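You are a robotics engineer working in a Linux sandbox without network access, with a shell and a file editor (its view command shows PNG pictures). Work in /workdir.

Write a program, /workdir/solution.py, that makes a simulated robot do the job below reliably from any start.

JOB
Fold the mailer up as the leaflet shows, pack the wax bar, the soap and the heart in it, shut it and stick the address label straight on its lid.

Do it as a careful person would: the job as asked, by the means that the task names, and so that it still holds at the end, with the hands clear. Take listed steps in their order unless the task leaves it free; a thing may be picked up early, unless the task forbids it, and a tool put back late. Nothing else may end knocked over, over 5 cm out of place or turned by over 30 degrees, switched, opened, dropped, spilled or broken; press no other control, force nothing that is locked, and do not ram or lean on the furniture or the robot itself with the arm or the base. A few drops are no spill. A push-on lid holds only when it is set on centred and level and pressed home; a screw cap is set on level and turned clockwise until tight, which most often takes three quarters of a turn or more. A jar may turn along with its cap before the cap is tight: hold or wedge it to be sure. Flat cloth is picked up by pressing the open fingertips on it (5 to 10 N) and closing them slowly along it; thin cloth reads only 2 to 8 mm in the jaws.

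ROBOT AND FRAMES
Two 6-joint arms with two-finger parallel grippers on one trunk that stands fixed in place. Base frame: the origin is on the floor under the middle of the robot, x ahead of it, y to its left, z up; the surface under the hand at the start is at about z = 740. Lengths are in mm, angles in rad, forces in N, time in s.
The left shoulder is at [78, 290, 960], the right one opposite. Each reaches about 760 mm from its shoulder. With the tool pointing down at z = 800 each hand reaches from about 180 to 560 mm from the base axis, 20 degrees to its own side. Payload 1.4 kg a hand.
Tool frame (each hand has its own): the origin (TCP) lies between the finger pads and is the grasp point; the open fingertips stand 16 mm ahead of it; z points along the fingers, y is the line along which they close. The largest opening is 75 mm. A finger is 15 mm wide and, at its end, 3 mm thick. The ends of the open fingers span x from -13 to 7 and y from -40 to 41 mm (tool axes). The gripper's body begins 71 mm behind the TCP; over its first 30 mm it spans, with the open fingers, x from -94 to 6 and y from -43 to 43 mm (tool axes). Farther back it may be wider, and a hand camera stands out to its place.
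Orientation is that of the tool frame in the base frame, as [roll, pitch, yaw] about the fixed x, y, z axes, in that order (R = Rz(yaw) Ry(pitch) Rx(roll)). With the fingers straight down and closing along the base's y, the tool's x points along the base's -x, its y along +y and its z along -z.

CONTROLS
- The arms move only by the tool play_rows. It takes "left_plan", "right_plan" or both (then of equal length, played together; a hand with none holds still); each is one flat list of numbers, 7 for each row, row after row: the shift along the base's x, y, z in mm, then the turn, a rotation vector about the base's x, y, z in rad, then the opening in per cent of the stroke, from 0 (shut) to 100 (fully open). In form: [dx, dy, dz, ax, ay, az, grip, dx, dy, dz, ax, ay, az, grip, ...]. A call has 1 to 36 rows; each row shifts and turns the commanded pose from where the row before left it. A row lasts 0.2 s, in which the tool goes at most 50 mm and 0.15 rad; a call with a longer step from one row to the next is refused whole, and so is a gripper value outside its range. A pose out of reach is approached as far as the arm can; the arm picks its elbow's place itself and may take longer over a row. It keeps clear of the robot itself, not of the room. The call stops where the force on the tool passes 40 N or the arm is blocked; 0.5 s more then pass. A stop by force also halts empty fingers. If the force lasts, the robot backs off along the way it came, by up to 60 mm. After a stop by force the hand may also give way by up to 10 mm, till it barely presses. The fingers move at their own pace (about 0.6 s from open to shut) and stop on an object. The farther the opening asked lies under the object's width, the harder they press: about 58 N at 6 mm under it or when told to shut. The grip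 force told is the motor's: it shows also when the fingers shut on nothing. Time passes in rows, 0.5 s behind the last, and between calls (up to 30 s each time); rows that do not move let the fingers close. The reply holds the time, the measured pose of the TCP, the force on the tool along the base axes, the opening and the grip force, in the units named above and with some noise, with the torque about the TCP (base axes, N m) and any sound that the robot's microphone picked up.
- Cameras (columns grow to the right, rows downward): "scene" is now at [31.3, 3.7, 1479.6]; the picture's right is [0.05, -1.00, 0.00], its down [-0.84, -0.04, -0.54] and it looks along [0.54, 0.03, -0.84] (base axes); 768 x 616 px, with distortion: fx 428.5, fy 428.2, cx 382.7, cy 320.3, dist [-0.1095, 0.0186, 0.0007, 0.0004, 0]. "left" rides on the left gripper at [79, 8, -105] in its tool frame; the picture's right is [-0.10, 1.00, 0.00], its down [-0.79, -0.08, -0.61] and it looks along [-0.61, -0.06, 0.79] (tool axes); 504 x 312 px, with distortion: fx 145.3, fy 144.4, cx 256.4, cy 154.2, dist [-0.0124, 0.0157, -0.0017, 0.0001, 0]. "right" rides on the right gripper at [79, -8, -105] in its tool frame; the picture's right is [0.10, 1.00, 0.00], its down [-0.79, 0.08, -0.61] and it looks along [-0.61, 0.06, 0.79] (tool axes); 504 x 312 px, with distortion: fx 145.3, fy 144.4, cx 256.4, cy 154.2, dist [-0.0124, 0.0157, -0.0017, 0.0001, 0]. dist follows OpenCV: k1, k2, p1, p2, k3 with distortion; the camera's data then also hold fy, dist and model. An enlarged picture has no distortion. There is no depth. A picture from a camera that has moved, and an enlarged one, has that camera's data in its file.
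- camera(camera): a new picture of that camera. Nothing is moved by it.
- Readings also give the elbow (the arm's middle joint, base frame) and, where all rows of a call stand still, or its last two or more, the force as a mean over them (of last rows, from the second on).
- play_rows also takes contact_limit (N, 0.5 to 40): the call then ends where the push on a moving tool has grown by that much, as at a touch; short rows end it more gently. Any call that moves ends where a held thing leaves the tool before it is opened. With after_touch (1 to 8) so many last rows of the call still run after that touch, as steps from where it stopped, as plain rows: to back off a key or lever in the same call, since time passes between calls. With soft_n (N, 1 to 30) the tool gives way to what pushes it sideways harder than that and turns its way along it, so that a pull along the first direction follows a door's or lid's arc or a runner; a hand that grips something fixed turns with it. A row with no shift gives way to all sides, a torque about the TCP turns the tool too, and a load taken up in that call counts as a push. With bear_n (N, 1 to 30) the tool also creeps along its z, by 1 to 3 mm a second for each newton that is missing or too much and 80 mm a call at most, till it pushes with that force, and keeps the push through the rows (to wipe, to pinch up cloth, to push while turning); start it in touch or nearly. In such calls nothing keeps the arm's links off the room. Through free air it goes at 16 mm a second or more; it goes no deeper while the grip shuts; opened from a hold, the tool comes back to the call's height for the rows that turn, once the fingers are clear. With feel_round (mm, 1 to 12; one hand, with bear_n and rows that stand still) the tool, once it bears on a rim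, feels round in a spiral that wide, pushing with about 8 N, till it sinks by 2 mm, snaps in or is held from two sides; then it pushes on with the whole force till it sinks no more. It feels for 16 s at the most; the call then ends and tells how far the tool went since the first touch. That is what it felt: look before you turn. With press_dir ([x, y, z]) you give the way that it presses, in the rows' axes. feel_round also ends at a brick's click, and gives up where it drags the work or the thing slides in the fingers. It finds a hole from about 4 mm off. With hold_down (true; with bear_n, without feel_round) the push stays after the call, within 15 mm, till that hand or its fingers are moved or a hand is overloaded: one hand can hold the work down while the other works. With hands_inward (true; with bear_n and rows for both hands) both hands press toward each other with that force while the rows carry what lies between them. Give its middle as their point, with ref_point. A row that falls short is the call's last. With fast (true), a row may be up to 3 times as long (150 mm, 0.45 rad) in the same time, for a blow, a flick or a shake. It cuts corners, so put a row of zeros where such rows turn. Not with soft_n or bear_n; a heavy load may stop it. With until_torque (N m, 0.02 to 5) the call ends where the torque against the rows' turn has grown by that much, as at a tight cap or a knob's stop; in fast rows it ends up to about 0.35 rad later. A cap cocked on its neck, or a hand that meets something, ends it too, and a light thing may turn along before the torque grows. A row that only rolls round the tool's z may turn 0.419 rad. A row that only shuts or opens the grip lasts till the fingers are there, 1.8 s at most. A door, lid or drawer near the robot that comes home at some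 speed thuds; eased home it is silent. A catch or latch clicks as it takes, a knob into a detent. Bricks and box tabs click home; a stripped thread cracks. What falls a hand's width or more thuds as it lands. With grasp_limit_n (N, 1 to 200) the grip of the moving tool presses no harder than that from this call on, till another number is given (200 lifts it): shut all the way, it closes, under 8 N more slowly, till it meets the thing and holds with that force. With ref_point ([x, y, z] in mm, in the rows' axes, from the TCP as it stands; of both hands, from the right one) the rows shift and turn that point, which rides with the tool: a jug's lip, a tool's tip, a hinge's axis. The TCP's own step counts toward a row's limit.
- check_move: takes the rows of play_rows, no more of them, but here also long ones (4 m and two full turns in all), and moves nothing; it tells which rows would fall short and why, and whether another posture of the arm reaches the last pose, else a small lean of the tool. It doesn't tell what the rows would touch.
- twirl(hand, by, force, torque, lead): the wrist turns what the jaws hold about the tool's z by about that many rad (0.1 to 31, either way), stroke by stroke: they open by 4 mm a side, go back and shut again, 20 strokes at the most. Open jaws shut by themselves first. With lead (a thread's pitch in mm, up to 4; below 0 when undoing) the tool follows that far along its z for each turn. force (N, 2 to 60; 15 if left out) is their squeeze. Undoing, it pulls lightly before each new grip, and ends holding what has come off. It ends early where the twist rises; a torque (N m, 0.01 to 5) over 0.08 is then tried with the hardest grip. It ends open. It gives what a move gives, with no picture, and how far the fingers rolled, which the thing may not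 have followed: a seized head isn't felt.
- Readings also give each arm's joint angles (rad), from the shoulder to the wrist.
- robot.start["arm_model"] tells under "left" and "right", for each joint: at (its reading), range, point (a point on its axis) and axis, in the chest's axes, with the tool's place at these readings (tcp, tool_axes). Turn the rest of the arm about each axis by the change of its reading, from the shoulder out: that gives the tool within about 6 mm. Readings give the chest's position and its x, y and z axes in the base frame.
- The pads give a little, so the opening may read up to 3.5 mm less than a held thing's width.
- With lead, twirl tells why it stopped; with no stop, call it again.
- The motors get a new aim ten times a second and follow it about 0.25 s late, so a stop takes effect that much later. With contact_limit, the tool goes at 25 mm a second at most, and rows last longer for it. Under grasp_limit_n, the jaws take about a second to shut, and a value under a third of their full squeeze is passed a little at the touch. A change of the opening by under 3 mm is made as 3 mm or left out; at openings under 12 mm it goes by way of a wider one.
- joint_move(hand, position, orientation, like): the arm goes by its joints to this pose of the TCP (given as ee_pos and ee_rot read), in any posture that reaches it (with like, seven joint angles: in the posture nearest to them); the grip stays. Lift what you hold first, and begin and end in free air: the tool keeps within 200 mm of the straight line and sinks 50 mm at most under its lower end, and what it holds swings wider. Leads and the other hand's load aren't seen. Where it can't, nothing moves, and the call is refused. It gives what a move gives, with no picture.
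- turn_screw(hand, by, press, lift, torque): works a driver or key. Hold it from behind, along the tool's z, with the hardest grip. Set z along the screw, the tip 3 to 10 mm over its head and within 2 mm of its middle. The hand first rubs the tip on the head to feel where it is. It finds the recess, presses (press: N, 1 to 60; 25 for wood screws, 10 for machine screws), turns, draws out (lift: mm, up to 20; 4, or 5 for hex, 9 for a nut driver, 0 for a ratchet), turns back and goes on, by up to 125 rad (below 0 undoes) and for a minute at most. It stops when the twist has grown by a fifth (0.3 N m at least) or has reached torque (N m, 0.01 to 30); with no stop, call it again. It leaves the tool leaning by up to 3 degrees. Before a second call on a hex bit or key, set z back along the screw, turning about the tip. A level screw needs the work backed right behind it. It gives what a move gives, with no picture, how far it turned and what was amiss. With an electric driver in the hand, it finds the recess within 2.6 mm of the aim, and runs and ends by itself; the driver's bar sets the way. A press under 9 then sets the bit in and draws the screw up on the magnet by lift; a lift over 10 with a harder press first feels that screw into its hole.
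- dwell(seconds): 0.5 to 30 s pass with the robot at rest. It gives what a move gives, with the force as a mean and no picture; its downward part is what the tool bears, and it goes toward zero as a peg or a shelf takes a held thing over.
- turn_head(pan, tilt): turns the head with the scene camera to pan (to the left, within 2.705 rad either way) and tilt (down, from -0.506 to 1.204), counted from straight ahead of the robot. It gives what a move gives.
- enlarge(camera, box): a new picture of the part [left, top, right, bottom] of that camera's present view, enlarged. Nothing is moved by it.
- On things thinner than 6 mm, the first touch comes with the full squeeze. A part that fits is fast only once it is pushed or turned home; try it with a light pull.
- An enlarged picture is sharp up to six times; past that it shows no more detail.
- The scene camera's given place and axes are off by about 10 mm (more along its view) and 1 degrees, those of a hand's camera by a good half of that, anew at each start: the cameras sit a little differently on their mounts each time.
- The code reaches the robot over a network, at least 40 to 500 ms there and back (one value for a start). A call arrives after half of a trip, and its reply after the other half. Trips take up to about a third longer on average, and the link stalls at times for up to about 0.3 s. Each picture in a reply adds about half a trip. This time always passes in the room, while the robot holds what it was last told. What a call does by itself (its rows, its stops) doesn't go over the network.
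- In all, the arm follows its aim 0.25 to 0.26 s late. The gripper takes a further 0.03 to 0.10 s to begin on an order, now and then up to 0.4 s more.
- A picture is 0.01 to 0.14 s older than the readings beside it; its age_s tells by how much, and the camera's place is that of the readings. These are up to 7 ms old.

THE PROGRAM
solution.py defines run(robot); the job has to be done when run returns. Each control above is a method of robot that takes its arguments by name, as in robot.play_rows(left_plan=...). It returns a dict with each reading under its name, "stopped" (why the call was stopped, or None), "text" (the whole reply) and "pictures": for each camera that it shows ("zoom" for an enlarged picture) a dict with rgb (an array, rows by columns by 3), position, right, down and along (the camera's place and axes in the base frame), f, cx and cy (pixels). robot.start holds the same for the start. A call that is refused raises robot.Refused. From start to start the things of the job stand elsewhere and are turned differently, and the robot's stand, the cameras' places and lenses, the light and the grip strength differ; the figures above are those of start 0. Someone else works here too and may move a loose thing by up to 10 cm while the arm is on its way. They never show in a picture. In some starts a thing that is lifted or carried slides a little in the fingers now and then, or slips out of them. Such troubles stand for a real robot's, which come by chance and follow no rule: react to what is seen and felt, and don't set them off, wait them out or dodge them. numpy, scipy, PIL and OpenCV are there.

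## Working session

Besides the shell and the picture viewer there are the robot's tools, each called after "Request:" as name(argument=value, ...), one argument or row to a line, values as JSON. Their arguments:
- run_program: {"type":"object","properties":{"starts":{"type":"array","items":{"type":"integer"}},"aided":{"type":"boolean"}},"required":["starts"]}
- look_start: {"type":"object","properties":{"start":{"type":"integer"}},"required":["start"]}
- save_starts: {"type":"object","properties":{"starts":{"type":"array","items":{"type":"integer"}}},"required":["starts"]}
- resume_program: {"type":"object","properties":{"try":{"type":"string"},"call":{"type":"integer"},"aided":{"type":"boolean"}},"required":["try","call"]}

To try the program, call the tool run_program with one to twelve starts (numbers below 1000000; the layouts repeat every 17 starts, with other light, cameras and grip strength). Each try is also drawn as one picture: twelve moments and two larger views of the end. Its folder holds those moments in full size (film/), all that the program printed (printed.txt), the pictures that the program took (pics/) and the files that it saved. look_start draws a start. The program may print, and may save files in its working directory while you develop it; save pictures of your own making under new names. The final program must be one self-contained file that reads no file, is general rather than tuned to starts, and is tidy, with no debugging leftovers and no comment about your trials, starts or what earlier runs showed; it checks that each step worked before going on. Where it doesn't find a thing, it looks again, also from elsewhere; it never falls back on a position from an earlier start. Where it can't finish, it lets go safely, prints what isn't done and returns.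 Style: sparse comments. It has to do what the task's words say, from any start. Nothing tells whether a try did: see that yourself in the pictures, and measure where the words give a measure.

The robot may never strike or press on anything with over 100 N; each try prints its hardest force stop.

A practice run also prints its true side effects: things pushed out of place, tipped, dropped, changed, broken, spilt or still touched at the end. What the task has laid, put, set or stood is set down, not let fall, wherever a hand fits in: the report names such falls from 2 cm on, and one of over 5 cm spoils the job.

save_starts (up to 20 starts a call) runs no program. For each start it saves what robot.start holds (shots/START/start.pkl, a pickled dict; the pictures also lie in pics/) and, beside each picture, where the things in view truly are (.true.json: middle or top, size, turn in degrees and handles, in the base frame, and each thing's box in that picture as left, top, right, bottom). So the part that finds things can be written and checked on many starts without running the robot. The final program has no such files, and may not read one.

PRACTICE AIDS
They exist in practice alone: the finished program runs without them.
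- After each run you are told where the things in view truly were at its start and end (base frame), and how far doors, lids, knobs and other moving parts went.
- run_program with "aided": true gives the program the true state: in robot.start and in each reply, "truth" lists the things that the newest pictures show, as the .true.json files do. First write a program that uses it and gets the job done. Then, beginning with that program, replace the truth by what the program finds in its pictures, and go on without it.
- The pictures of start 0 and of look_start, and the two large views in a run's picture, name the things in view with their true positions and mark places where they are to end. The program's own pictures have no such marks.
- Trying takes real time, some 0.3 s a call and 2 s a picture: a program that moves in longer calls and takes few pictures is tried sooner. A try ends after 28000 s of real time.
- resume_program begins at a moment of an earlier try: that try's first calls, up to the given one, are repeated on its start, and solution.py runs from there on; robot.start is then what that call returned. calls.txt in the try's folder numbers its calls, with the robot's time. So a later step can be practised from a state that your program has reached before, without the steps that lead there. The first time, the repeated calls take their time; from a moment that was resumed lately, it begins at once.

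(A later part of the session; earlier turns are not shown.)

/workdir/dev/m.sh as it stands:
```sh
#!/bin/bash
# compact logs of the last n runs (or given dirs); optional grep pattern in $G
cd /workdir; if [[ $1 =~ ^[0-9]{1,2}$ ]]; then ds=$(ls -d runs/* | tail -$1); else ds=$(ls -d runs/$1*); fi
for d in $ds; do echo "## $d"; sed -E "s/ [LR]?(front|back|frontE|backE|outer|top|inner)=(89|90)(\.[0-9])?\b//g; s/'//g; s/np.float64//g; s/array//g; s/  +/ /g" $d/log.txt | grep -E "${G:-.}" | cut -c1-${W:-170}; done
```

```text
truly, at the end (base frame, mm): mailer middle [404.0, 61.0, 741.0], turned -58.0 degrees; wax bar middle [380.0, 104.0, 751.0], turned -149.0 degrees; mailer inside top [407.0, 63.0, 743.0], turned -58.0 degrees; soap middle [427.0, 12.0, 751.0], turned 29.0 degrees; heart middle [390.0, 58.0, 751.0], turned -69.0 degrees; address label middle [421.0, 50.0, 804.0], turned -59.0 degrees; label feeder middle [477.0, -400.0, 777.0], turned -79.0 degrees; mailer left wall top middle [353.0, 142.0, 804.0], turned to 91.5 degrees (shut 90.0, open 0.0); mailer left outer wall middle [352.0, 144.0, 773.0], turned to 89.6 degrees (shut 90.0, open 0.0); mailer left back ear middle [381.0, 158.0, 771.0], turned to 89.5 degrees (shut 90.0, open 0.0); mailer left inner wall middle [355.0, 138.0, 773.0], turned to 87.8 degrees (shut 90.0, open 0.0); mailer left lid wing middle [358.0, 135.0, 779.0], turned to 89.0 degrees (shut 90.0, open 0.0); mailer left front ear middle [325.0, 124.0, 772.0], turned to 89.5 degrees (shut 90.0, open 0.0)
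truly, parts that move: mailer left inner wall turns from 90 (shut) to 0 (open) degrees: 0 at the start, 0 to 105.5 on the way, 87.8 at the end; mailer left front ear turns from 90 (shut) to 0 (open) degrees: -0 at the start, -4.4 to 169.8 on the way, 89.5 at the end; mailer left wall top turns from 90 (shut) to 0 (open) degrees: 0 at the start, 0 to 97.4 on the way, 91.5 at the end; mailer left outer wall turns from 90 (shut) to 0 (open) degrees: -0 at the start, -0 to 90.7 on the way, 89.6 at the end; mailer left back ear turns from 90 (shut) to 0 (open) degrees: 0 at the start, -49.9 to 157.2 on the way, 89.5 at the end; mailer front wall turns from 90 (shut) to 0 (open) degrees: 0 at the start, 0 to 136.9 on the way, 89.2 at the end; mailer left lid wing turns from 90 (shut) to 0 (open) degrees: 0 at the start, 0 to 149.5 on the way, 89 at the end; mailer back wall turns from 90 (shut) to 0 (open) degrees: -0 at the start, -0 to 152.6 on the way, 91.1 at the end

start 56: the program ran to its end; ended at 1369 s after 602 calls; force stops 0; side effects: none; picture: runs/084_start56/film.png
truly, at the start (base frame, mm): mailer middle [488.0, -163.0, 741.0], turned -131.0 degrees; wax bar middle [506.0, 145.0, 748.0], turned 171.0 degrees; mailer inside top [491.0, -166.0, 743.0], turned -131.0 degrees; soap middle [401.0, 175.0, 748.0], turned 46.0 degrees; heart middle [485.0, 307.0, 748.0], turned 180.0 degrees; address label middle [353.0, -499.0, 815.0], turned -85.0 degrees; mailer right front ear middle [341.0, -196.0, 741.0], turned to -0.0 degrees (shut 90.0, open 0.0); mailer right outer wall middle [403.0, -261.0, 741.0], turned to -0.0 degrees (shut 90.0, open 0.0); mailer right wall top middle [380.0, -287.0, 741.0], turned to 0.0 degrees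 (shut 90.0, open 0.0); mailer right inner wall middle [357.0, -313.0, 741.0], turned to 0.0 degrees (shut 90.0, open 0.0); mailer front wall middle [420.0, -104.0, 741.0], turned to 0.0 degrees (shut 90.0, open 0.0); mailer right back ear middle [476.0, -313.0, 741.0], turned to 0.0 degrees (shut 90.0, open 0.0); mailer back wall middle [556.0, -222.0, 741.0], turned to -0.0 degrees (shut 90.0, open 0.0); mailer left front ear middle [500.0, -13.0, 741.0], turned to -0.0 degrees (shut 90.0, open 0.0); mailer right lid wing middle [552.0, -364.0, 741.0], turned to 0.0 degrees (shut 90.0, open 0.0); label feeder middle [394.0, -495.0, 777.0], turned -85.0 degrees
truly, at the end (base frame, mm): mailer middle [427.0, 50.0, 741.0], turned -60.0 degrees; wax bar middle [403.0, 94.0, 751.0], turned -152.0 degrees; mailer inside top [431.0, 52.0, 743.0], turned -60.0 degrees; soap middle [457.0, 11.0, 751.0], turned 37.0 degrees; address label middle [440.0, 36.0, 804.0], turned -60.0 degrees; label feeder middle [394.0, -495.0, 777.0], turned -85.0 degrees; mailer left wall top middle [379.0, 132.0, 804.0], turned to 91.7 degrees (shut 90.0, open 0.0); mailer left outer wall middle [377.0, 135.0, 773.0], turned to 89.6 degrees (shut 90.0, open 0.0); mailer left back ear middle [407.0, 148.0, 771.0], turned to 89.5 degrees (shut 90.0, open 0.0); mailer left inner wall middle [381.0, 129.0, 773.0], turned to 87.6 degrees (shut 90.0, open 0.0); mailer left lid wing middle [383.0, 126.0, 779.0], turned to 89.0 degrees (shut 90.0, open 0.0); mailer left front ear middle [350.0, 115.0, 772.0], turned to 89.5 degrees (shut 90.0, open 0.0)
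truly, parts that move: mailer right front ear turns from 90 (shut) to 0 (open) degrees: -0 at the start, -3.5 to 161.3 on the way, 89.5 at the end; mailer right outer wall turns from 90 (shut) to 0 (open) degrees: -0 at the start, -0 to 90.4 on the way, 89.6 at the end; mailer right wall top turns from 90 (shut) to 0 (open) degrees: 0 at the start, 0 to 99.6 on the way, 91.9 at the end; mailer right inner wall turns from 90 (shut) to 0 (open) degrees: 0 at the start, 0 to 103.5 on the way, 87.5 at the end; mailer front wall turns from 90 (shut) to 0 (open) degrees: 0 at the start, 0 to 136.3 on the way, 89.2 at the end; mailer right back ear turns from 90 (shut) to 0 (open) degrees: 0 at the start, -17.7 to 158.9 on the way, 89.5 at the end; mailer back wall turns from 90 (shut) to 0 (open) degrees: -0 at the start, -0 to 149.8 on the way, 91.2 at the end; mailer left front ear turns from 90 (shut) to 0 (open) degrees: -0 at the start, -3.5 to 166.1 on the way, 89.5 at the end
Trouble: an ear doesn't stay in

start 68: the program ran to its end; ended at 1112 s after 532 calls; force stops 0; side effects: none; picture: runs/084_start68/film.png
truly, at the start (base frame, mm): mailer middle [479.0, -118.0, 741.0], turned -10.0 degrees; wax bar middle [322.0, 362.0, 748.0], turned 64.0 degrees; mailer inside top [480.0, -114.0, 743.0], turned -10.0 degrees; soap middle [368.0, 249.0, 748.0], turned 149.0 degrees; heart middle [612.0, 395.0, 748.0], turned 148.0 degrees; address label middle [460.0, -385.0, 815.0], turned -90.0 degrees; mailer left lid wing middle [402.0, 79.0, 741.0], turned to 0.0 degrees (shut 90.0, open 0.0); label feeder middle [501.0, -385.0, 777.0], turned -90.0 degrees; mailer tuck flap middle [526.0, 142.0, 741.0], turned to -0.0 degrees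 (shut 90.0, open 0.0); mailer left back ear middle [376.0, -9.0, 741.0], turned to 0.0 degrees (shut 90.0, open 0.0); mailer lid middle [511.0, 59.0, 741.0], turned to -0.0 degrees (shut 90.0, open 0.0); mailer back wall middle [495.0, -29.0, 741.0], turned to -0.0 degrees (shut 90.0, open 0.0); mailer left inner wall middle [283.0, -83.0, 741.0], turned to 0.0 degrees (shut 90.0, open 0.0); mailer left wall top middle [317.0, -89.0, 741.0], turned to 0.0 degrees (shut 90.0, open 0.0); mailer left outer wall middle [351.0, -95.0, 741.0], turned to -0.0 degrees (shut 90.0, open 0.0); mailer left front ear middle [344.0, -184.0, 741.0], turned to -0.0 degrees (shut 90.0, open 0.0)
truly, at the end (base frame, mm): mailer middle [417.0, 54.0, 741.0], turned -58.0 degrees; heart middle [422.0, 61.0, 751.0], turned 120.0 degrees; address label middle [435.0, 42.0, 804.0], turned -58.0 degrees; label feeder middle [501.0, -385.0, 777.0], turned -90.0 degrees; mailer left wall top middle [367.0, 135.0, 804.0], turned to 90.8 degrees (shut 90.0, open 0.0); mailer left outer wall middle [365.0, 138.0, 773.0], turned to 89.6 degrees (shut 90.0, open 0.0); mailer left inner wall middle [369.0, 132.0, 773.0], turned to 88.6 degrees (shut 90.0, open 0.0); mailer left lid wing middle [371.0, 129.0, 779.0], turned to 89.1 degrees (shut 90.0, open 0.0); mailer left front ear middle [339.0, 117.0, 772.0], turned to 89.5 degrees (shut 90.0, open 0.0)
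truly, parts that move: mailer left lid wing turns from 90 (shut) to 0 (open) degrees: 0 at the start, 0 to 151 on the way, 89.1 at the end; mailer tuck flap turns from 90 (shut) to 0 (open) degrees: -0 at the start, -0.3 to 117.7 on the way, 88.4 at the end; mailer left back ear turns from 90 (shut) to 0 (open) degrees: 0 at the start, -44.1 to 159.9 on the way, 89.5 at the end; mailer lid turns from 90 (shut) to 0 (open) degrees: -0 at the start, -5.1 to 91.2 on the way, 91.2 at the end; mailer back wall turns from 90 (shut) to 0 (open) degrees: -0 at the start, -0 to 151 on the way, 91.1 at the end; mailer left inner wall turns from 90 (shut) to 0 (open) degrees: 0 at the start, 0 to 108.9 on the way, 88.6 at the end; mailer left wall top turns from 90 (shut) to 0 (open) degrees: 0 at the start, 0 to 98.6 on the way, 90.8 at the end; mailer left outer wall turns from 90 (shut) to 0 (open) degrees: -0 at the start, -0 to 90.6 on the way, 89.6 at the end

start 69: the program ran to its end; ended at 1311 s after 549 calls; force stops 0; side effects: none; picture: runs/084_start69/film.png
truly, at the start (base frame, mm): mailer middle [442.0, -37.0, 741.0], turned 147.0 degrees; wax bar middle [554.0, 331.0, 748.0], turned -63.0 degrees; mailer inside top [440.0, -41.0, 743.0], turned 147.0 degrees; soap middle [393.0, 353.0, 748.0], turned 103.0 degrees; heart middle [680.0, 166.0, 748.0], turned -176.0 degrees; address label middle [445.0, -344.0, 815.0], turned -123.0 degrees; mailer right lid wing middle [251.0, -127.0, 741.0], turned to 0.0 degrees (shut 90.0, open 0.0); mailer lid middle [344.0, -187.0, 741.0], turned to -0.0 degrees (shut 90.0, open 0.0); mailer right back ear middle [292.0, -45.0, 741.0], turned to 0.0 degrees (shut 90.0, open 0.0); mailer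 back wall middle [392.0, -113.0, 741.0], turned to -0.0 degrees (shut 90.0, open 0.0); mailer right front ear middle [390.0, 104.0, 741.0], turned to -0.0 degrees (shut 90.0, open 0.0); mailer tuck flap middle [297.0, -259.0, 741.0], turned to -0.0 degrees (shut 90.0, open 0.0); mailer right outer wall middle [334.0, 34.0, 741.0], turned to -0.0 degrees (shut 90.0, open 0.0); mailer right wall top middle [304.0, 53.0, 741.0], turned to -0.0 degrees (shut 90.0, open 0.0); mailer left lid wing middle [436.0, -249.0, 741.0], turned to 0.0 degrees (shut 90.0, open 0.0); mailer right inner wall middle [276.0, 72.0, 741.0], turned to -0.0 degrees (shut 90.0, open 0.0)
truly, at the end (base frame, mm): mailer middle [422.0, 39.0, 741.0], turned -61.0 degrees; wax bar middle [402.0, 90.0, 751.0], turned 23.0 degrees; mailer inside top [426.0, 41.0, 743.0], turned -61.0 degrees; heart middle [419.0, 39.0, 751.0], turned -59.0 degrees; address label middle [435.0, 23.0, 804.0], turned -61.0 degrees; label feeder middle [479.0, -367.0, 777.0], turned -123.0 degrees; mailer left wall top middle [376.0, 122.0, 805.0], turned to 90.2 degrees (shut 90.0, open 0.0); mailer left outer wall middle [374.0, 125.0, 773.0], turned to 89.6 degrees (shut 90.0, open 0.0); mailer left back ear middle [404.0, 137.0, 771.0], turned to 89.5 degrees (shut 90.0, open 0.0); mailer left inner wall middle [378.0, 119.0, 773.0], turned to 89.1 degrees (shut 90.0, open 0.0); mailer left lid wing middle [380.0, 115.0, 779.0], turned to 89.7 degrees (shut 90.0, open 0.0); mailer left front ear middle [347.0, 106.0, 772.0], turned to 89.5 degrees (shut 90.0, open 0.0)
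truly, parts that move: mailer right lid wing turns from 90 (shut) to 0 (open) degrees: 0 at the start, 0 to 150.2 on the way, 89.1 at the end; mailer lid turns from 90 (shut) to 0 (open) degrees: -0 at the start, -5.2 to 91.2 on the way, 91.1 at the end; mailer right back ear turns from 90 (shut) to 0 (open) degrees: 0 at the start, -20.3 to 156.1 on the way, 89.5 at the end; mailer back wall turns from 90 (shut) to 0 (open) degrees: -0 at the start, -0 to 151 on the way, 91.2 at the end; mailer right front ear turns from 90 (shut) to 0 (open) degrees: -0 at the start, -0 to 162.3 on the way, 89.5 at the end; mailer tuck flap turns from 90 (shut) to 0 (open) degrees: -0 at the start, -1 to 124.4 on the way, 88.5 at the end; mailer right outer wall turns from 90 (shut) to 0 (open) degrees: -0 at the start, -0 to 90.5 on the way, 89.6 at the end; mailer right wall top turns from 90 (shut) to 0 (open) degrees: -0 at the start, -0 to 99.5 on the way, 91.4 at the end

start 70: the program ran to its end; ended at 1403 s after 577 calls; force stops 0; side effects: none; picture: runs/084_start70/film.png
truly, at the start (base frame, mm): mailer middle [341.0, -151.0, 741.0], turned -111.0 degrees; wax bar middle [430.0, 287.0, 748.0], turned 74.0 degrees; mailer inside top [344.0, -153.0, 743.0], turned -111.0 degrees; soap middle [629.0, 174.0, 748.0], turned 175.0 degrees; heart middle [536.0, 133.0, 748.0], turned -67.0 degrees; address label middle [305.0, -453.0, 815.0], turned -78.0 degrees; mailer right outer wall middle [294.0, -273.0, 741.0], turned to -0.0 degrees (shut 90.0, open 0.0); mailer back wall middle [425.0, -184.0, 741.0], turned to -0.0 degrees (shut 90.0, open 0.0); mailer right back ear middle [380.0, -296.0, 741.0], turned to 0.0 degrees (shut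 90.0, open 0.0); mailer front wall middle [256.0, -119.0, 741.0], turned to 0.0 degrees (shut 90.0, open 0.0); mailer right wall top middle [281.0, -305.0, 741.0], turned to 0.0 degrees (shut 90.0, open 0.0); mailer left front ear middle [301.0, -6.0, 741.0], turned to -0.0 degrees (shut 90.0, open 0.0); mailer right front ear middle [214.0, -232.0, 741.0], turned to -0.0 degrees (shut 90.0, open 0.0); mailer left inner wall middle [412.0, 35.0, 741.0], turned to 0.0 degrees (shut 90.0, open 0.0); mailer left wall top middle [400.0, 3.0, 741.0], turned to 0.0 degrees (shut 90.0, open 0.0); mailer right inner wall middle [269.0, -337.0, 741.0], turned to 0.0 degrees (shut 90.0, open 0.0)
truly, at the end (base frame, mm): mailer middle [406.0, 44.0, 741.0], turned -60.0 degrees; wax bar middle [380.0, 87.0, 751.0], turned 25.0 degrees; mailer inside top [410.0, 46.0, 743.0], turned -60.0 degrees; soap middle [426.0, 4.0, 751.0], turned -149.0 degrees; heart middle [390.0, 40.0, 751.0], turned -60.0 degrees; address label middle [420.0, 28.0, 804.0], turned -60.0 degrees; label feeder middle [345.0, -445.0, 777.0], turned -78.0 degrees; mailer left wall top middle [359.0, 126.0, 804.0], turned to 91.3 degrees (shut 90.0, open 0.0); mailer left outer wall middle [357.0, 129.0, 773.0], turned to 89.6 degrees (shut 90.0, open 0.0); mailer left back ear middle [386.0, 142.0, 771.0], turned to 89.5 degrees (shut 90.0, open 0.0); mailer left inner wall middle [360.0, 123.0, 773.0], turned to 88.0 degrees (shut 90.0, open 0.0); mailer left lid wing middle [363.0, 119.0, 779.0], turned to 90.2 degrees (shut 90.0, open 0.0); mailer left front ear middle [330.0, 109.0, 772.0], turned to 89.5 degrees (shut 90.0, open 0.0)
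truly, parts that move: mailer right outer wall turns from 90 (shut) to 0 (open) degrees: -0 at the start, -0 to 90.4 on the way, 89.6 at the end; mailer back wall turns from 90 (shut) to 0 (open) degrees: -0 at the start, -0 to 153.2 on the way, 91.1 at the end; mailer right back ear turns from 90 (shut) to 0 (open) degrees: 0 at the start, -52.1 to 157.9 on the way, 89.5 at the end; mailer front wall turns from 90 (shut) to 0 (open) degrees: 0 at the start, 0 to 135 on the way, 89.2 at the end; mailer right wall top turns from 90 (shut) to 0 (open) degrees: 0 at the start, 0 to 99.6 on the way, 91.2 at the end; mailer left front ear turns from 90 (shut) to 0 (open) degrees: -0 at the start, -1.5 to 169.3 on the way, 89.5 at the end; mailer right front ear turns from 90 (shut) to 0 (open) degrees: -0 at the start, -1.5 to 161.7 on the way, 89.5 at the end; mailer left inner wall turns from 90 (shut) to 0 (open) degrees: 0 at the start, 0 to 110.8 on the way, 88 at the end

start 71: the program ran to its end; ended at 1173 s after 571 calls; force stops 0; side effects: none; picture: runs/084_start71/film.png
truly, at the start (base frame, mm): mailer middle [431.0, -85.0, 741.0], turned -134.0 degrees; wax bar middle [366.0, 154.0, 748.0], turned -45.0 degrees; mailer inside top [434.0, -88.0, 743.0], turned -134.0 degrees; soap middle [351.0, 308.0, 748.0], turned 121.0 degrees; heart middle [606.0, 190.0, 748.0], turned 165.0 degrees; address label middle [513.0, -461.0, 815.0], turned -53.0 degrees; mailer left front ear middle [452.0, 64.0, 741.0], turned to -0.0 degrees (shut 90.0, open 0.0); mailer front wall middle [367.0, -22.0, 741.0], turned to 0.0 degrees (shut 90.0, open 0.0); label feeder middle [546.0, -436.0, 777.0], turned -53.0 degrees; mailer left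 outer wall middle [522.0, 8.0, 741.0], turned to -0.0 degrees (shut 90.0, open 0.0); mailer left wall top middle [547.0, 33.0, 741.0], turned to 0.0 degrees (shut 90.0, open 0.0); mailer left inner wall middle [571.0, 57.0, 741.0], turned to 0.0 degrees (shut 90.0, open 0.0); mailer right lid wing middle [482.0, -290.0, 741.0], turned to 0.0 degrees (shut 90.0, open 0.0); mailer right front ear middle [283.0, -109.0, 741.0], turned to -0.0 degrees (shut 90.0, open 0.0); mailer right inner wall middle [292.0, -227.0, 741.0], turned to 0.0 degrees (shut 90.0, open 0.0); mailer right back ear middle [410.0, -234.0, 741.0], turned to 0.0 degrees (shut 90.0, open 0.0)
truly, at the end (base frame, mm): mailer middle [422.0, 51.0, 741.0], turned -60.0 degrees; mailer inside top [426.0, 53.0, 743.0], turned -60.0 degrees; heart middle [413.0, 46.0, 751.0], turned -62.0 degrees; address label middle [433.0, 34.0, 804.0], turned -61.0 degrees; label feeder middle [546.0, -436.0, 777.0], turned -53.0 degrees; mailer left wall top middle [375.0, 133.0, 805.0], turned to 90.1 degrees (shut 90.0, open 0.0); mailer left outer wall middle [374.0, 136.0, 773.0], turned to 89.6 degrees (shut 90.0, open 0.0); mailer left back ear middle [403.0, 149.0, 771.0], turned to 89.5 degrees (shut 90.0, open 0.0); mailer left inner wall middle [377.0, 130.0, 773.0], turned to 89.2 degrees (shut 90.0, open 0.0); mailer left lid wing middle [380.0, 127.0, 779.0], turned to 89.1 degrees (shut 90.0, open 0.0); mailer left front ear middle [346.0, 117.0, 772.0], turned to 89.5 degrees (shut 90.0, open 0.0)
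truly, parts that move: mailer left front ear turns from 90 (shut) to 0 (open) degrees: -0 at the start, -3.3 to 168.5 on the way, 89.5 at the end; mailer front wall turns from 90 (shut) to 0 (open) degrees: 0 at the start, 0 to 136.2 on the way, 89.3 at the end; mailer left outer wall turns from 90 (shut) to 0 (open) degrees: -0 at the start, -0 to 90.6 on the way, 89.6 at the end; mailer left wall top turns from 90 (shut) to 0 (open) degrees: 0 at the start, 0 to 95.5 on the way, 90.1 at the end; mailer left inner wall turns from 90 (shut) to 0 (open) degrees: 0 at the start, 0 to 108.7 on the way, 89.2 at the end; mailer right lid wing turns from 90 (shut) to 0 (open) degrees: 0 at the start, 0 to 150.5 on the way, 89.1 at the end; mailer right front ear turns from 90 (shut) to 0 (open) degrees: -0 at the start, -3.3 to 162.1 on the way, 89.5 at the end; mailer right inner wall turns from 90 (shut) to 0 (open) degrees: 0 at the start, 0 to 104.3 on the way, 88 at the end
```

```bash
cd /workdir; G='RETRY|FAILED|STOP|CATCH|click|^lid [0-9]|on lid' dev/m.sh 084
```

```text
## runs/084_start56
RETRY an ear doesnt stay in
 TEXT 327 heard: click, click
 STOP 381 stopped in row 1 (right hand): the held thing left the tool; the commanded pose is now the measured one
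 STOP 382 stopped in row 1 (right hand): the held thing left the tool; the commanded pose is now the measured one
 TEXT 387 heard: click, click
lid 86.16
on lid 0.79 [18.1 2.4 64. ] -0.56
## runs/084_start57
RETRY the finger doesnt get under the lid
RETRY the finger doesnt get under the lid
RETRY the finger doesnt get under the lid
RETRY the finger doesnt get under the lid
FAILED Traceback (most recent call last):
## runs/084_start61
 TEXT 280 heard: click, click
 TEXT 336 heard: click, click
lid 86.16
on lid 0.79 [18.2 8.2 64. ] -0.78
## runs/084_start63
 TEXT 273 heard: click, click
 TEXT 329 heard: click, click
lid 86.16
RETRY the label is not in the fingers
on lid 0.79 [17.5 3. 64. ] -1.15
## runs/084_start64
 TEXT 280 heard: click, click
 TEXT 338 heard: click, click
lid 84.6
on lid 0.79 [20.4 1.3 64. ] -0.14
## runs/084_start65
 TEXT 285 heard: click, click
 TEXT 343 heard: click, click
lid 86.16
on lid 0.79 [20.4 4.9 64. ] -0.68
## runs/084_start66
 STOP 265 stopped in row 2 (left hand): the held thing left the tool; the commanded pose is now the measured one
 TEXT 272 heard: click, click
 STOP 328 stopped in row 1 (right hand): the held thing left the tool; the commanded pose is now the measured one
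 TEXT 334 heard: click, click
lid 47.0
RETRY the lid doesnt stay shut
RETRY the lid has sprung back half way
RETRY the lid has sprung back half way
RETRY the lid has sprung back half way
FAILED Traceback (most recent call last):
## runs/084_start67
 TEXT 288 heard: click, click
 TEXT 347 heard: click, click
lid 86.16
on lid 0.79 [18.3 5.1 64. ] -0.39
## runs/084_start68
 TEXT 260 heard: click, click
 TEXT 319 heard: click, click
lid 86.16
on lid 0.79 [20.4 7.5 64. ] -0.34
## runs/084_start69
 TEXT 288 heard: click, click
 TEXT 346 heard: click, click
lid 87.73
on lid 0.79 [19.8 2.6 64. ] -0.47
## runs/084_start70
 TEXT 294 heard: click, click
 TEXT 349 heard: click, click
lid 86.16
on lid 0.79 [20.6 3. 64. ] -0.82
## runs/084_start71
 TEXT 287 heard: click, click
 TEXT 345 heard: click, click
 STOP 459 stopped in row 1 (left hand): the held thing left the tool; the commanded pose is now the measured one
lid 86.16
on lid 0.79 [20.3 -0.1 64. ] -0.67
```

```bash
cd /workdir && W=220 dev/m.sh 084_start57 | sed -n 1,400p | awk '/==== 1/{f=1} f' | head -70; ls runs/084_start57 runs/084_start66
```

```text
==== 1 raising the back wall
plan [506.1 -159.0 -27.0] -> [411.6 -22.8 -27.0] [-60. 165.] [-60. -90.]
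86 stroke L[394. 208.3 746.5] e[ 1.4 -1.6 3.8] f[-1.1 1.9 -5.9] g0.0 R[280.5 -16.5 745.3] e[3.6 0.9 2.6] f[-1.9 2. -5. ] g0.0
plan [407.0 -13.8 -26.2] -> [433.4 -28.0 -0.0] [-30. 210.] [ -15. -105.]
91 stroke L[380.2 167.5 746.8] e[ 5.6 -1.6 4.1] f[-1.9 -1.3 -6.2] g0.0 R[ 437.9 -136. 746.3] e[-12.8 0.9 3.6] f[ 3.8 0. -6.8] g0.0
plan [426.6 -26.1 -7.3] -> [390.0 -10.0 -0.0] [-30. 210.] [ 30. -105.]
96 stroke L[339. 200.8 747.1] e[ 6.1 -4.4 4.4] f[-2.3 0.6 -6.7] g0.0 R[ 411.4 -106. 746.6] e[1.4 0.1 3.9] f[-1.8 1.8 -5.4] g0.0
104 table L[-32.8 301. 0.9] e[-2.8 -1.8 -0.8] f[-0.1 0.2 -1.6] g0.0
106 edge L[-31.4 292.8 2.4] e[-1.4 -3.1 0.7] f[ 0.1 -2. -1.5] g0.0
107 rolled L[-30.7 267.5 28.4] e[-0.7 -3.8 2.4] f[-0.1 0.4 0.6] g0.0
108 under L[-32.8 254.3 79.5] e[-2.8 -0.7 -0.5] f[ 0.4 -0.3 -0. ] g0.0
look 0.99 [393.9 -7.2 -1.2] back=0.3 lid=-0.4 tuck=-1.0 @=(400, -11, 741, -2, 0)
go left 2 0.0
111 table L[-32.7 300.3 1.1] e[-2.7 -2.5 -1.6] f[ 0. 0.2 -1.3] g0.0
113 edge L[-31. 292. 2.1] e[-1. -3.9 -0.6] f[ 0.1 -1.9 -0.9] g0.0
114 rolled L[-31.4 267.2 29.5] e[-1.4 -3.3 3.3] f[ 0.2 0.1 -0.1] g0.0
115 under L[-32.1 253.9 77.7] e[-2.1 -1.1 -2.3] f[-1. 1.2 0.7] g0.0
look 0.99 [393.9 -7.2 -1.2] back=0.2 lid=-0.3 tuck=-1.0 
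go left 2 0.0
118 table L[-32.2 303.3 0.9] e[-2.2 0.4 0.2] f[ 0.1 -0. -1.9] g0.0
120 edge L[-31.2 291.9 2. ] e[-1.2 -4. 1.3] f[ 0.2 -1.8 -2.1] g0.0
121 rolled L[-29.2 267.2 28.8] e[ 0.8 -3.2 3.4] f[ 0. -0.2 -0.2] g0.0
122 under L[-32.4 255.8 80.5] e[-2.4 0.8 0.5] f[ 2.3 -2. -1. ] g0.0
look 0.99 [393.9 -7.2 -1.2] back=0.4 lid=-0.7 
RETRY the finger doesnt get under the lid
look 0.98 [393.3 -8.4 -1.2] back=0.4 lid=-0.7 @=(399, -12, 742, -2, 0)
look 0.98 [393.3 -8.4 -1.2] 
136 table L[-31.1 303. 1.2] e[-1.1 0.1 -0.5] f[-0.1 0. -1.4] g0.0
138 edge L[-29.8 291.9 2.1] e[ 0.2 -4. 0.4] f[ 0.1 -1.9 -1.6] g0.0
139 rolled L[-29.6 266.6 29. ] e[ 0.4 -3.8 3.1] f[ 0.3 0.1 -0.1] g0.0
140 under L[-32.9 253.8 79.6] e[-2.9 -1.2 -0.4] f[-0.1 0.2 0.1] g0.0
look 0.99 [393.5 -8.4 -1.2] back=0.2 lid=-0.3 tuck=-1.2 @=(399, -12, 741, -2, 0)
go left 2 0.0
143 table L[-34.6 303.7 1.3] e[-4.6 0.8 -1.4] f[ 0. -0.3 -0.7] g0.0
145 edge L[-31.7 291.7 2.3] e[-1.7 -4.2 -0.4] f[ 0.1 -1.8 -1. ] g0.0
146 rolled L[-29.7 267.3 28.2] e[ 0.3 -2.9 1.9] f[ 0.4 -0. -0.1] g0.0
147 under L[-30.4 254.7 78.7] e[-0.4 -0.3 -1.3] f[0. 0.5 0.3] g0.0
look 0.99 [393.5 -8.4 -1.2] back=0.4 lid=-0.9 tuck=0.7 
go left 2 0.0
150 table L[-31.8 302.8 0.9] e[-1.8 -0. 0.2] f[-0.1 0.1 -1.9] g0.0
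152 edge L[-30.4 293. 2.1] e[-0.4 -2.9 1.4] f[ 0.2 -1.8 -1.9] g0.0
153 rolled L[-30.7 268.9 29. ] e[-0.7 -2.7 3.6] f[ 0.3 -0.4 -0.4] g0.0
154 under L[-31.4 255.6 79.6] e[-1.4 0.6 -0.4] f[ 1.6 -1. -0.5] g0.0
look 0.99 [393.5 -8.3 -1.2] back=0.4 lid=-0.7 tuck=0.2 
RETRY the finger doesnt get under the lid
look 0.98 [393.2 -8.9 -1.2] back=0.4 lid=-0.7 tuck=0.2 @=(399, -13, 742, -2, 0)
look 0.98 [393.2 -9.0 -1.2] 
168 table L[-32.5 302.7 1. ] e[-2.5 -0.2 -0.6] f[-0.3 -0.1 -1.2] g0.0
170 edge L[-30.8 292. 1.9] e[-0.8 -3.9 0.2] f[ 0.2 -1.7 -1.4] g0.0
171 rolled L[-29.4 267.4 28.2] e[ 0.6 -3.1 2.5] f[-0.2 0.1 0.2] g0.0
172 under L[-31.1 254.4 78.9] e[-1.1 -0.6 -1.1] f[-1. 0.7 0.3] g0.0
look 0.99 [393.4 -8.7 -1.2] back=0.2 lid=-0.3 tuck=-1.2 @=(399, -12, 741, -2, 0)
go left 2 0.0
175 table L[-31.5 301.4 1.2] e[-1.5 -1.5 -1.5] f[ 0.1 0.3 -1.2] g0.0
177 edge L[-31.1 292.7 1.8] e[-1.1 -3.2 -0.8] f[ 0.3 -2. -0.7] g0.0
178 rolled L[-29.7 268.5 30.2] e[ 0.3 -2.7 4.1] f[-0.1 -0.4 -0.3] g0.0
179 under L[-31.2 254.9 79.2] e[-1.2 -0.1 -0.8] f[ 1. -0.2 -0.1] g0.0
look 0.99 [393.4 -8.6 -1.2] back=0.4 lid=-0.8 tuck=0.5 
go left 2 0.0
182 table L[-32.4 302.4 0.8] e[-2.4 -0.5 0.1] f[ 0.1 0.1 -2. ] g0.0
184 edge L[-30.7 292.4 1.9] e[-0.7 -3.5 1.2] f[ 0.4 -1.7 -2. ] g0.0
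185 rolled L[-30.4 268.1 29.3] e[-0.4 -2.9 4. ] f[ 0.1 -0.4 -0.4] g0.0
186 under L[-30.5 256.8 80. ] e[-0.5 1.8 -0. ] f[ 2.5 -1.9 -0.9] g0.0
look 0.99 [393.5 -8.5 -1.2] back=0.3 lid=-0.4 tuck=-1.1 
RETRY the finger doesnt get under the lid
look 0.98 [393.2 -9.0 -1.2] back=0.3 lid=-0.4 tuck=-1.1 @=(399, -13, 742, -2, 0)
look 0.98 [393.1 -9.1 -1.2] 
200 table L[-33.1 302.1 1.2] e[-3.1 -0.8 -0.5] f[-0.2 0.1 -1.5] g0.0
202 edge L[-31.3 292.1 2.1] e[-1.3 -3.8 0.4] f[ 0.2 -1.9 -1.6] g0.0
203 rolled L[-29.1 268. 29.2] e[ 0.9 -2.6 3.4] f[-0.1 -0.3 -0.2] g0.0
runs/084_start57:
calls.txt
cp_0.pkl
cp_survey.pkl
film
film.png
log.txt
pics
printed.txt
s00.jpg
s01.jpg
s02.jpg
s03.jpg
s04.jpg
s05.jpg
s06.jpg
s07.jpg
s08.jpg
s09.jpg
s10.jpg
s11.jpg
s12.jpg
s13.jpg
s14.jpg
s15.jpg
s16.jpg
s17.jpg
s18.jpg
s19.jpg
s20.jpg
s21.jpg
s22.jpg
s23.jpg
s24.jpg
solution.py

runs/084_start66:
calls.txt
cp_0.pkl
cp_1.pkl
cp_10.pkl
cp_2.pkl
cp_3.pkl
cp_4.pkl
cp_5.pkl
cp_6.pkl
cp_7.pkl
cp_8.pkl
cp_9.pkl
cp_survey.pkl
film
film.png
log.txt
pics
printed.txt
s00.jpg
s01.jpg
s02.jpg
s03.jpg
s04.jpg
s05.jpg
s06.jpg
s07.jpg
s08.jpg
s09.jpg
s10.jpg
s11.jpg
s12.jpg
s13.jpg
s14.jpg
s15.jpg
s16.jpg
s17.jpg
s18.jpg
s19.jpg
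s20.jpg
s21.jpg
s22.jpg
s23.jpg
s24.jpg
s25.jpg
s26.jpg
s27.jpg
s28.jpg
s29.jpg
s30.jpg
s31.jpg
s32.jpg
s33.jpg
s34.jpg
s35.jpg
s36.jpg
s37.jpg
s38.jpg
s39.jpg
s40.jpg
s41.jpg
s42.jpg
s43.jpg
s44.jpg
s45.jpg
s46.jpg
s47.jpg
s48.jpg
s49.jpg
s50.jpg
s51.jpg
s52.jpg
s53.jpg
s54.jpg
s55.jpg
s56.jpg
s57.jpg
s58.jpg
s59.jpg
s60.jpg
s61.jpg
s62.jpg
s63.jpg
s64.jpg
solution.py
```

```bash
cd /workdir && W=220 dev/m.sh 084_start66 | awk '/==== 10/{f=1} f' | head -90; cat src/shut.py
```

```text
==== 10 packing the goods
packed {wax bar: (0, 0), soap: (0, 0), heart: (0, 0)}
good wax bar 0.89 (([446.9, 479. ]), 3)
good soap 0.78 (([563.9, 371. ]), 42)
good heart 1.2 (([358.4, 464. ]), 156)
good wax bar 0.92 (([458.9, 476. ]), 0)
look 0.7 [418.2 42.6 -60.3] front=88.8 lid=-1.1 tuck=48.0 Lwing=87.4 Ltop=87.0 Linner=86.9 Rwing=87.0 Rinner=88.9 
434 wax bar L[-37.5 7.9 11. ] e[-2.5 0.7 0.9] f[-0.2 0.4 0.1] g46.4 R[ 338.2 -399.6 218.7] e[-0.9 -0.5 -1.3] f[-0.1 -0.1 1. ] g0.0
look 0.69 [418.1 42.6 -60.3] front=88.8 lid=-1.1 tuck=48.0 Lwing=87.4 Ltop=87.0 Linner=86.9 Rwing=87.0 Rinner=88.9 
packed {wax bar: (421, ([-37.9, 3.6])), soap: (0, 0), heart: (0, 0)}
good soap 0.78 (([563.9, 371. ]), 42)
good heart 1.2 (([358.4, 464. ]), 153)
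good soap 0.89 (([574.4, 377. ]), 48)
look 0.7 [418.1 42.6 -60.3] front=88.8 lid=-1.1 tuck=48.0 Lwing=87.4 Ltop=87.0 Linner=86.9 Rwing=87.0 Rinner=88.9 
452 soap L[30.8 6.8 10.1] e[-2.2 -0.5 0. ] f[-0.3 0.4 0.1] g51.7 R[ 338. -399.6 218.8] e[-1. -0.3 -1.2] f[-0.1 -0.1 1. ] g0.0
look 0.69 [418.1 42.9 -60.2] front=88.8 lid=-1.1 tuck=48.0 Lwing=87.4 Ltop=87.0 Linner=86.9 Rwing=87.0 Rinner=88.9 
packed {wax bar: (416, ([-37.8, 4. ])), soap: (378, ([25.6, -6.9])), heart: (0, 0)}
look 0.68 [418.1 42.9 -60.2] front=88.8 lid=-1.1 tuck=48.0 Lwing=87.4 Ltop=87.0 Linner=86.9 Rwing=87.0 Rinner=88.9 
461 between L[-11.3 7.5 7. ] e[-3.7 0.3 -1.1] f[0. 0.2 0.5] g0.0
462 spread L[2.4 9. 8.7] e[0.3 1.8 0.9] f[-0.1 0.3 0. ] g47.3 R[ 338.2 -399.9 218.8] e[-1. -0.5 -1.2] f[-0.1 -0. 1. ] g0.0
look 0.68 [418.5 42.4 -60.3] front=88.8 lid=-1.1 tuck=48.0 Lwing=87.4 Ltop=87.0 Linner=86.9 Rwing=87.0 Rinner=88.9 
packed {wax bar: (416, ([-50.1, 4.1])), soap: (328, ([52.2, -4.1])), heart: (0, 0)}
good heart 1.2 (([358.4, 464. ]), 153)
good heart 1.44 (([358.4, 462.5]), 159)
look 0.68 [418.5 42.5 -60.3] front=88.8 lid=-1.1 tuck=48.0 Lwing=87.4 Ltop=87.0 Linner=86.9 Rwing=87.0 Rinner=88.9 
479 heart L[-3.5 7.8 23.1] e[-3.1 0.5 7.9] f[ 0.5 1.9 -3.1] g56.4 R[ 337.5 -400. 218.8] e[-1.2 -0.6 -1.2] f[-0.1 -0. 1. ] g0.0
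look 0.68 [418.5 42.4 -60.3] front=88.8 lid=-1.1 tuck=48.0 Lwing=87.4 Ltop=87.0 Linner=86.9 Rwing=87.0 Rinner=88.9 
packed {wax bar: (413, ([-52.2, 4.5])), soap: (334, ([52.1, -4.3])), heart: (352, ([-2.6, 8.6]))}
CHECKPOINT 10 call 484 t 1029.1 cpu 61
==== 11 shutting the lid
look 0.68 [418.5 42.5 -60.3] front=88.8 lid=-1.1 tuck=48.0 Lwing=87.4 Ltop=87.0 Linner=86.9 Rwing=87.0 Rinner=88.9 
487 pushed L[-13.8 33.5 161.5] e[-3.8 -7.8 1.1] f[ 1. 1.3 -5.2] g57.4
488 wedged L[-13.7 28.8 156.2] e[-3.7 -7.9 1.2] f[ 0.9 1.3 -4.4] g38.2
489 led L[-14.1 -31.7 77.3] e[-4.1 0.9 -5. ] f[-0. -0.2 -1.9] g38.4
490 down L[-11.6 -40.7 79.3] e[-4.2 11.4 26.3] f[ 4.5 3.9 -15.6] g61.2
491 f L[-11.8 -39.6 80.2] e[-4.3 12.6 27.3] f[ 4.5 3.7 -19.8] g61.0
492 f L[-14. -37.8 77.5] e[-6.5 14.4 24.5] f[ 3.9 2.8 -24.5] g61.0
494 off L[-23.5 -44.3 150.5] e[-2.8 2.8 -3.2] f[-0.2 -1.2 1.5] g61.9
go left 8 0.0
look 0.41 [410.8 41.2 -58.0] front=88.8 lid=90.5 tuck=89.0 Lwing=87.4 Ltop=87.0 Linner=86.9 Rwing=87.0 Rinner=88.9 @=(410, 46, 741, -57, 0)
lid 47.0
RETRY the lid doesnt stay shut
look 0.35 [410.9 41.1 -58.0] front=88.8 lid=47.0 tuck=89.0 Lwing=87.4 Ltop=87.0 Linner=86.9 Rwing=87.0 Rinner=88.9 
RETRY the lid has sprung back half way
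look 0.33 [410.8 41.1 -58.0] front=88.8 lid=47.0 tuck=89.0 Lwing=87.4 Ltop=87.0 Linner=86.9 Rwing=87.0 Rinner=88.9 
RETRY the lid has sprung back half way
look 0.35 [410.9 41.1 -58.0] front=88.8 lid=47.0 tuck=89.0 Lwing=87.4 Ltop=87.0 Linner=86.9 Rwing=87.0 Rinner=88.9 
RETRY the lid has sprung back half way
FAILED Traceback (most recent call last):
 File "solution.py", line 2219, in drive
 log(====,i,name); carry_out(b,*step); checkpoint(str(i),[b],robot)
 ~~~~~~~~~^^^^^^^^^
 File "solution.py", line 2095, in carry_out
 raise Failed("it failed again and again")
<run_path>.Failed: it failed again and again


def fold_tuck(b):
    rig, hand, a = b.rig, b.worker, b.mailer.angle
    flat = inv(b.mailer.bent({"back": 90, "lid": 0, "tuck": 0}).poses()["tuck"]) @ b.way((50, 59, 211), (50, 0, 0)).t

    def at(tuck, lid=0.0):
        return b.mailer.bent({"tuck": tuck, "lid": a["lid"] + lid}).poses()["tuck"] @ flat

    b.go(hand, Way(backed(at(a["tuck"]), 30, 15), 40))
    rig.move({hand: at(a["tuck"])}, 12)
    rig.grip(hand, 0, grasp_limit_n=25); Q(b, 'pinch', (0, 40, 190))
    rig.move({hand: [at(tuck, -tuck / 12) for tuck in np.linspace(a["tuck"], 93, 8)]}, 10)
    rig.ask("dwell", seconds=3); Q(b, 'over', (0, 40, 190)); S(b, 'over', (0, 20, 130))
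    rig.move({hand: [at(75, -3), at(50)]}, 12); Q(b, 'back', (0, 40, 190))
    b.leave(hand, 35, 15, gap=40)
    a["tuck"] = 45


def twist_wing(b):
    """Breaks the wing's crease in a pinch: a push on the flat wing would bend the lid instead."""
    rig, hand, now = b.rig, b.worker, b.mailer.angle[b.name("wing")]
    flat = b.push("wing", {"wing": 0}, (124, 192, CARD / 2), (57, -b.mailer.angle["lid"], 0)).t

    def at(angle):
        return about(b.mailer.crease(b.name("wing")), angle) @ flat

    b.go(hand, Way(backed(at(now), 40), 44))
    rig.move({hand: at(now)}, 12)
    rig.grip(hand, 0, grasp_limit_n=25); Q(b, 'pinch', (87 * b.side, 30, 130))
    rig.move({hand: [at(a) for a in np.linspace(now, 78, 6)] + [Way()] * 3}, 10); Q(b, 'twist', (87 * b.side, 30, 130))
    rig.move({hand: [at(55), at(38), Way(gap=30), Way(), backed(at(38), 40)]}, 12); Q(b, 'free', (87 * b.side, 30, 130))
    b.mailer.angle[b.name("wing")] = 35


def fold_wing(b, most=158):
    rig, hand = b.rig, b.worker

    def at(angle, force=0.0):
        return b.push("wing", {"wing": angle}, (133, 180, -2), (57, curve(angle, {-25: 8, 0: 12, 30: 10, 120: -20, 155: -38}), 0), force)

    if b.mailer.angle[b.name("wing")] < 30:
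        twist_wing(b)
    now = b.mailer.angle[b.name("wing")]
    b.go(hand, Way(backed(at(now - 30).t, 35), 0))
    rig.move({hand: [at(now - 30), at(now, 0.7)]}, 12)
    b.fold(hand, [at(a, curve(a, {45: 1.5, 75: 2.6, 100: 1.9})) for a in (*range(50, most - 7, 15), most) if a > now]); S(b, 'wing', (0, 20, 130))
    rig.move({hand: [at(a) for a in (most - 12, 120, 95)] + [backed(at(80).t, 30, 10)]}, 14); Q(b, 'rest', (87 * b.side, 30, 130))
    b.mailer.angle[b.name("wing")] = 90


def shut_lid(b):
    """Wedges the corner of lid and tuck between the fingers and leads it down until the tuck is behind the front wall."""
    rig, hand = b.rig, b.worker

    def corner(lid, tuck, across=0.0, along=0.0, gap=None):
        """The front finger on the tuck, pushing across and along the lid, and the rear one on the lid or a gap away."""
        def tips(angle):
            return [b.on(part, (10, 236.9 + d, 0), {"lid": lid, "tuck": angle})[0] for part, d in (("lid", -26), ("tuck", 42))]

        rear, front = tips(max(tuck, 112))
        span, normal = rear - front, b.on("lid", Z, {"lid": lid})[1]
        gap = gap or np.linalg.norm(span)
        way = b.way(tips(tuck)[1] + gap / 2 * unit(span), (33, 0, 0), across * normal + along * np.cross(X, normal), gap)
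        way.t = pose(way.t[:3, 3], turn(b.mailer.place[:3, 0], math.degrees(math.atan2(span[2], span[1]))) @ way.t[:3, :3])
        return way

    def pressing(lid, force):
        return b.push("lid", {"lid": lid, "tuck": 100}, (10, 205, 0), (22, -25, 0), force, gap=62, off=(0, -31, 0))

    lid = b.mailer.angle["lid"]
    b.approach(hand, Way(backed(corner(lid, 22, gap=66).t, 10, 10), 66))
    rig.move({hand: [corner(lid, 35, gap=66), corner(lid + 1, 60, 0.5, 1.5, 66), corner(lid + 3, 85, 0, 3, 64), corner(lid + 4, 106, 0, 4, 58)]}, 8); V(b, 'pushed', False)
    rig.move({hand: [corner(lid + 4, 112, 0, 4)] * 3 + [corner(lid + 4, 121, 0, 3)] * 5}, grasp_limit_n=25); V(b, 'wedged', False)
    rig.move({hand: [corner(a, 121, 2.2, curve(a, {20: 3.0, 60: 1.5})) for a in np.linspace(lid + 4, 68, 7)[1:]]}, 6); V(b, 'led', False)
    rig.move({hand: [pressing(a, f) for a, f in ((72, 2.5), (72, 2.5), (80, 3.5), (90, 4))]}, 6); V(b, 'down', False)
    for f in (8, 14):
        rig.move({hand: Way(force=-f * Z)}); Q(b, 'f', (0, -50, 60))
    rig.ask("dwell", seconds=3)
    height = rig.tip(hand)[2] - TABLE
    b.leave(hand); Q(b, 'off', (0, -50, 60))
    return height < 60
```

```bash
cd /workdir && ls runs/084_start66/pics | tail -8; ls runs/084_start66/film; for s in 61 63 64 65 67 68 69 70 71 56; do echo "## $s"; W=200 dev/m.sh 084_start$s | awk '/==== 11/{f=1} /==== 12/{f=0} f' | grep -E 'look|pushed|wedged|led|down' | head -5; done
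```

```text
552_zoom.json
552_zoom.png
553_zoom.json
553_zoom.png
554_zoom.json
554_zoom.png
555_zoom.json
555_zoom.png
00_0s.png
01_34s.png
02_82s.png
03_125s.png
04_163s.png
05_234s.png
06_370s.png
07_522s.png
08_647s.png
09_762s.png
10_940s.png
11_1074s.png
## 61
look 0.6 [418.3 43.4 -61.3] lid=-0.3 tuck=48.0 Lwing=87.1 Louter=88.7 Ltop=86.5 Linner=87.2 Rwing=88.0 
492 pushed L[-13.1 34.8 162.1] e[-3.1 -6.9 1.8] f[-0.1 1.2 -5.1] g59.5
493 wedged L[-13.1 30.4 158.1] e[-3.1 -6.7 3.2] f[ 0.1 1.3 -4.8] g40.3
494 led L[-13.9 -34.5 78.5] e[-3.9 -2.8 -4.8] f[ 0.3 2.2 -1.7] g37.8
495 down L[-10.6 -49.9 52.5] e[-3.1 1.5 -1.4] f[-0.7 -1. -2.8] g61.7
## 63
look 0.65 [416.7 44.4 -60.4] front=88.8 lid=-2.8 tuck=48.0 Lwing=88.2 Ltop=87.4 Linner=87.2 Rwing=87.2 
496 pushed L[-10.6 32.3 163.1] e[ -0.6 -11.3 2.3] f[-0.3 1.7 -4.8] g60.4
497 wedged L[-10.7 27.7 160. ] e[ -0.7 -11.2 4.4] f[ 0.6 1.9 -5.1] g38.8
498 led L[ -9.6 -35.8 80.5] e[ 0.4 -3. -1.5] f[ 0.9 2.4 -2.5] g38.6
499 down L[ -5.7 -52.1 52.2] e[ 1.8 0.2 -0.5] f[-0.2 -0.5 -3.7] g62.7
## 64
look 0.64 [418.2 45.8 -59.8] front=88.9 lid=-1.5 tuck=48.0 Lwing=90.0 Ltop=86.1 Linner=85.9 Rwing=88.1 
497 pushed L[ -7.7 34.3 162. ] e[ 2.3 -7.4 1.6] f[-0.2 1.4 -4.4] g58.2
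498 wedged L[ -7.6 27.6 159.4] e[ 2.4 -9.5 4.3] f[ 0.5 1.4 -4.5] g38.2
499 led L[ -9. -34.4 77.6] e[ 1. -1.7 -4.6] f[-0.2 0.4 -0.9] g38.5
500 down L[ -5.5 -52. 49.8] e[ 2. 0.2 -3. ] f[-0.4 -0.8 -2.3] g62.4
## 65
look 0.67 [417.0 43.8 -60.4] lid=-0.2 tuck=48.0 Lwing=88.9 Louter=88.7 Ltop=84.8 Linner=85.4 Rwing=88.6 
508 pushed L[ -6.9 31. 160.5] e[ 3.1 -9.9 0.3] f[-0.6 1.6 -3.8] g57.8
509 wedged L[ -7.4 25.9 157.5] e[ 2.6 -10.5 2.7] f[ 0.1 1.8 -4. ] g38.2
510 led L[ -8. -36.7 78.4] e[ 2. -4.6 -4.6] f[ 0.4 1.9 -1.5] g38.2
511 down L[ -3.7 -54.4 51.7] e[ 3.7 -2.8 -1.8] f[-0.7 -0. -2.9] g63.2
## 67
look 0.63 [420.3 51.4 -60.8] lid=-1.4 tuck=48.0 Lwing=89.6 Louter=88.8 Ltop=85.0 Linner=85.4 Rwing=87.6 Router=88.9 Rtop=91.1 
511 pushed L[ -6.1 33.5 163.2] e[ 3.9 -9.2 2.7] f[-0.4 1.4 -4.3] g57.6
512 wedged L[ -6.5 28. 159.8] e[ 3.5 -10. 4.6] f[ 0.5 1.6 -4.3] g40.1
513 led L[ -7.9 -37.1 79.8] e[ 2.1 -4.9 -3. ] f[ 0.6 2.4 -2.1] g37.7
514 down L[ -6.2 -53.4 51.5] e[ 1.3 -1.6 -1.9] f[-0.1 -0.3 -3.3] g62.6
## 68
look 0.69 [417.9 44.1 -59.9] front=88.8 lid=-1.1 tuck=48.0 Lwing=87.6 Louter=88.9 Ltop=87.1 Linner=87.0 Rwing=88.3 
483 pushed L[-14.2 30.6 158.9] e[ -4.2 -11.2 -1.4] f[-0.3 0.8 -3.8] g57.5
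484 wedged L[-13.6 26.2 157.5] e[ -3.6 -11. 2.4] f[ 0.5 1. -4.6] g38.6
485 led L[-14.7 -35.5 82.1] e[-4.7 -3.1 -0.5] f[ 2.8 4.5 -4.6] g38.9
486 down L[-10.2 -53.7 52.5] e[-2.7 -1.8 -0.7] f[-0. -0.3 -4.7] g62.2
## 69
look 0.75 [418.8 43.7 -60.2] lid=-0.8 tuck=48.0 Lwing=89.8 Louter=88.9 Ltop=87.0 Linner=87.2 Rwing=88.2 Router=88.9 
502 pushed L[ -8.5 35.4 160.7] e[ 1.5 -6.6 0.4] f[ 0.1 1.9 -4.4] g57.6
503 wedged L[ -8.3 29.5 157.2] e[ 1.7 -8. 2.1] f[ 0.3 2.1 -4.1] g38.4
504 led L[ -7.3 -30.8 78.9] e[ 2.7 1.2 -4.1] f[-1.6 -2.2 -0.9] g38.4
505 down L[ -3.9 -47.5 51.4] e[ 3.5 4.1 -2.2] f[-0.8 -1.8 -1.7] g63.0
## 70
look 0.63 [416.5 43.5 -60.3] lid=-0.6 tuck=48.0 Lwing=90.3 Ltop=86.1 Linner=86.0 Rwing=89.2 Rtop=91.1 
530 pushed L[-10. 30.7 160.7] e[ 0. -10.8 0.4] f[-0.3 1.3 -4. ] g60.2
531 wedged L[-10.1 26.4 157. ] e[ -0.1 -10.5 2.1] f[-0. 1.4 -4. ] g39.0
532 led L[-11.1 -34.4 80.7] e[-1.1 -2.3 -2.2] f[ 1.8 2.5 -3. ] g38.6
533 down L[ -5.8 -53. 53.3] e[ 1.7 -1.2 -0.2] f[-0.2 -0.3 -4. ] g62.6
## 71
look 0.66 [418.7 45.5 -60.3] front=88.8 lid=-1.3 tuck=48.0 Lwing=87.0 Ltop=86.9 Linner=86.9 Rwing=87.8 
522 pushed L[-10.1 34.6 162.8] e[-0.1 -7.8 2.4] f[ 0.3 1.3 -5. ] g57.9
523 wedged L[ -9.9 29.3 159.3] e[ 0.1 -8.5 4.1] f[ 0.7 1.5 -4.8] g38.7
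524 led L[-10.3 -35.4 79.7] e[-0.3 -3.2 -3. ] f[ 0.1 1.9 -1.8] g38.7
525 down L[ -6.7 -52.2 51.9] e[ 0.8 -0.4 -1.4] f[-0.3 -0.3 -3.2] g62.7
## 56
look 0.72 [419.1 43.3 -60.8] lid=-0.9 tuck=48.0 Lwing=88.6 Ltop=87.3 Linner=87.5 Rwing=87.9 Rtop=92.8 Rinner=92.3 
554 pushed L[-11.6 32.1 160.7] e[-1.6 -9.3 0.3] f[-0.1 1.4 -4.4] g57.6
555 wedged L[-11. 25.4 158.1] e[ -1. -11.4 3.1] f[ 0.7 2. -4.7] g39.0
556 led L[-11.8 -36.1 79.2] e[-1.8 -3.7 -3.4] f[ 1.5 3. -2.6] g38.7
557 down L[ -7.7 -52.1 51.7] e[-0.2 -0.2 -1.4] f[-0.2 -0.3 -3.4] g63.4
```

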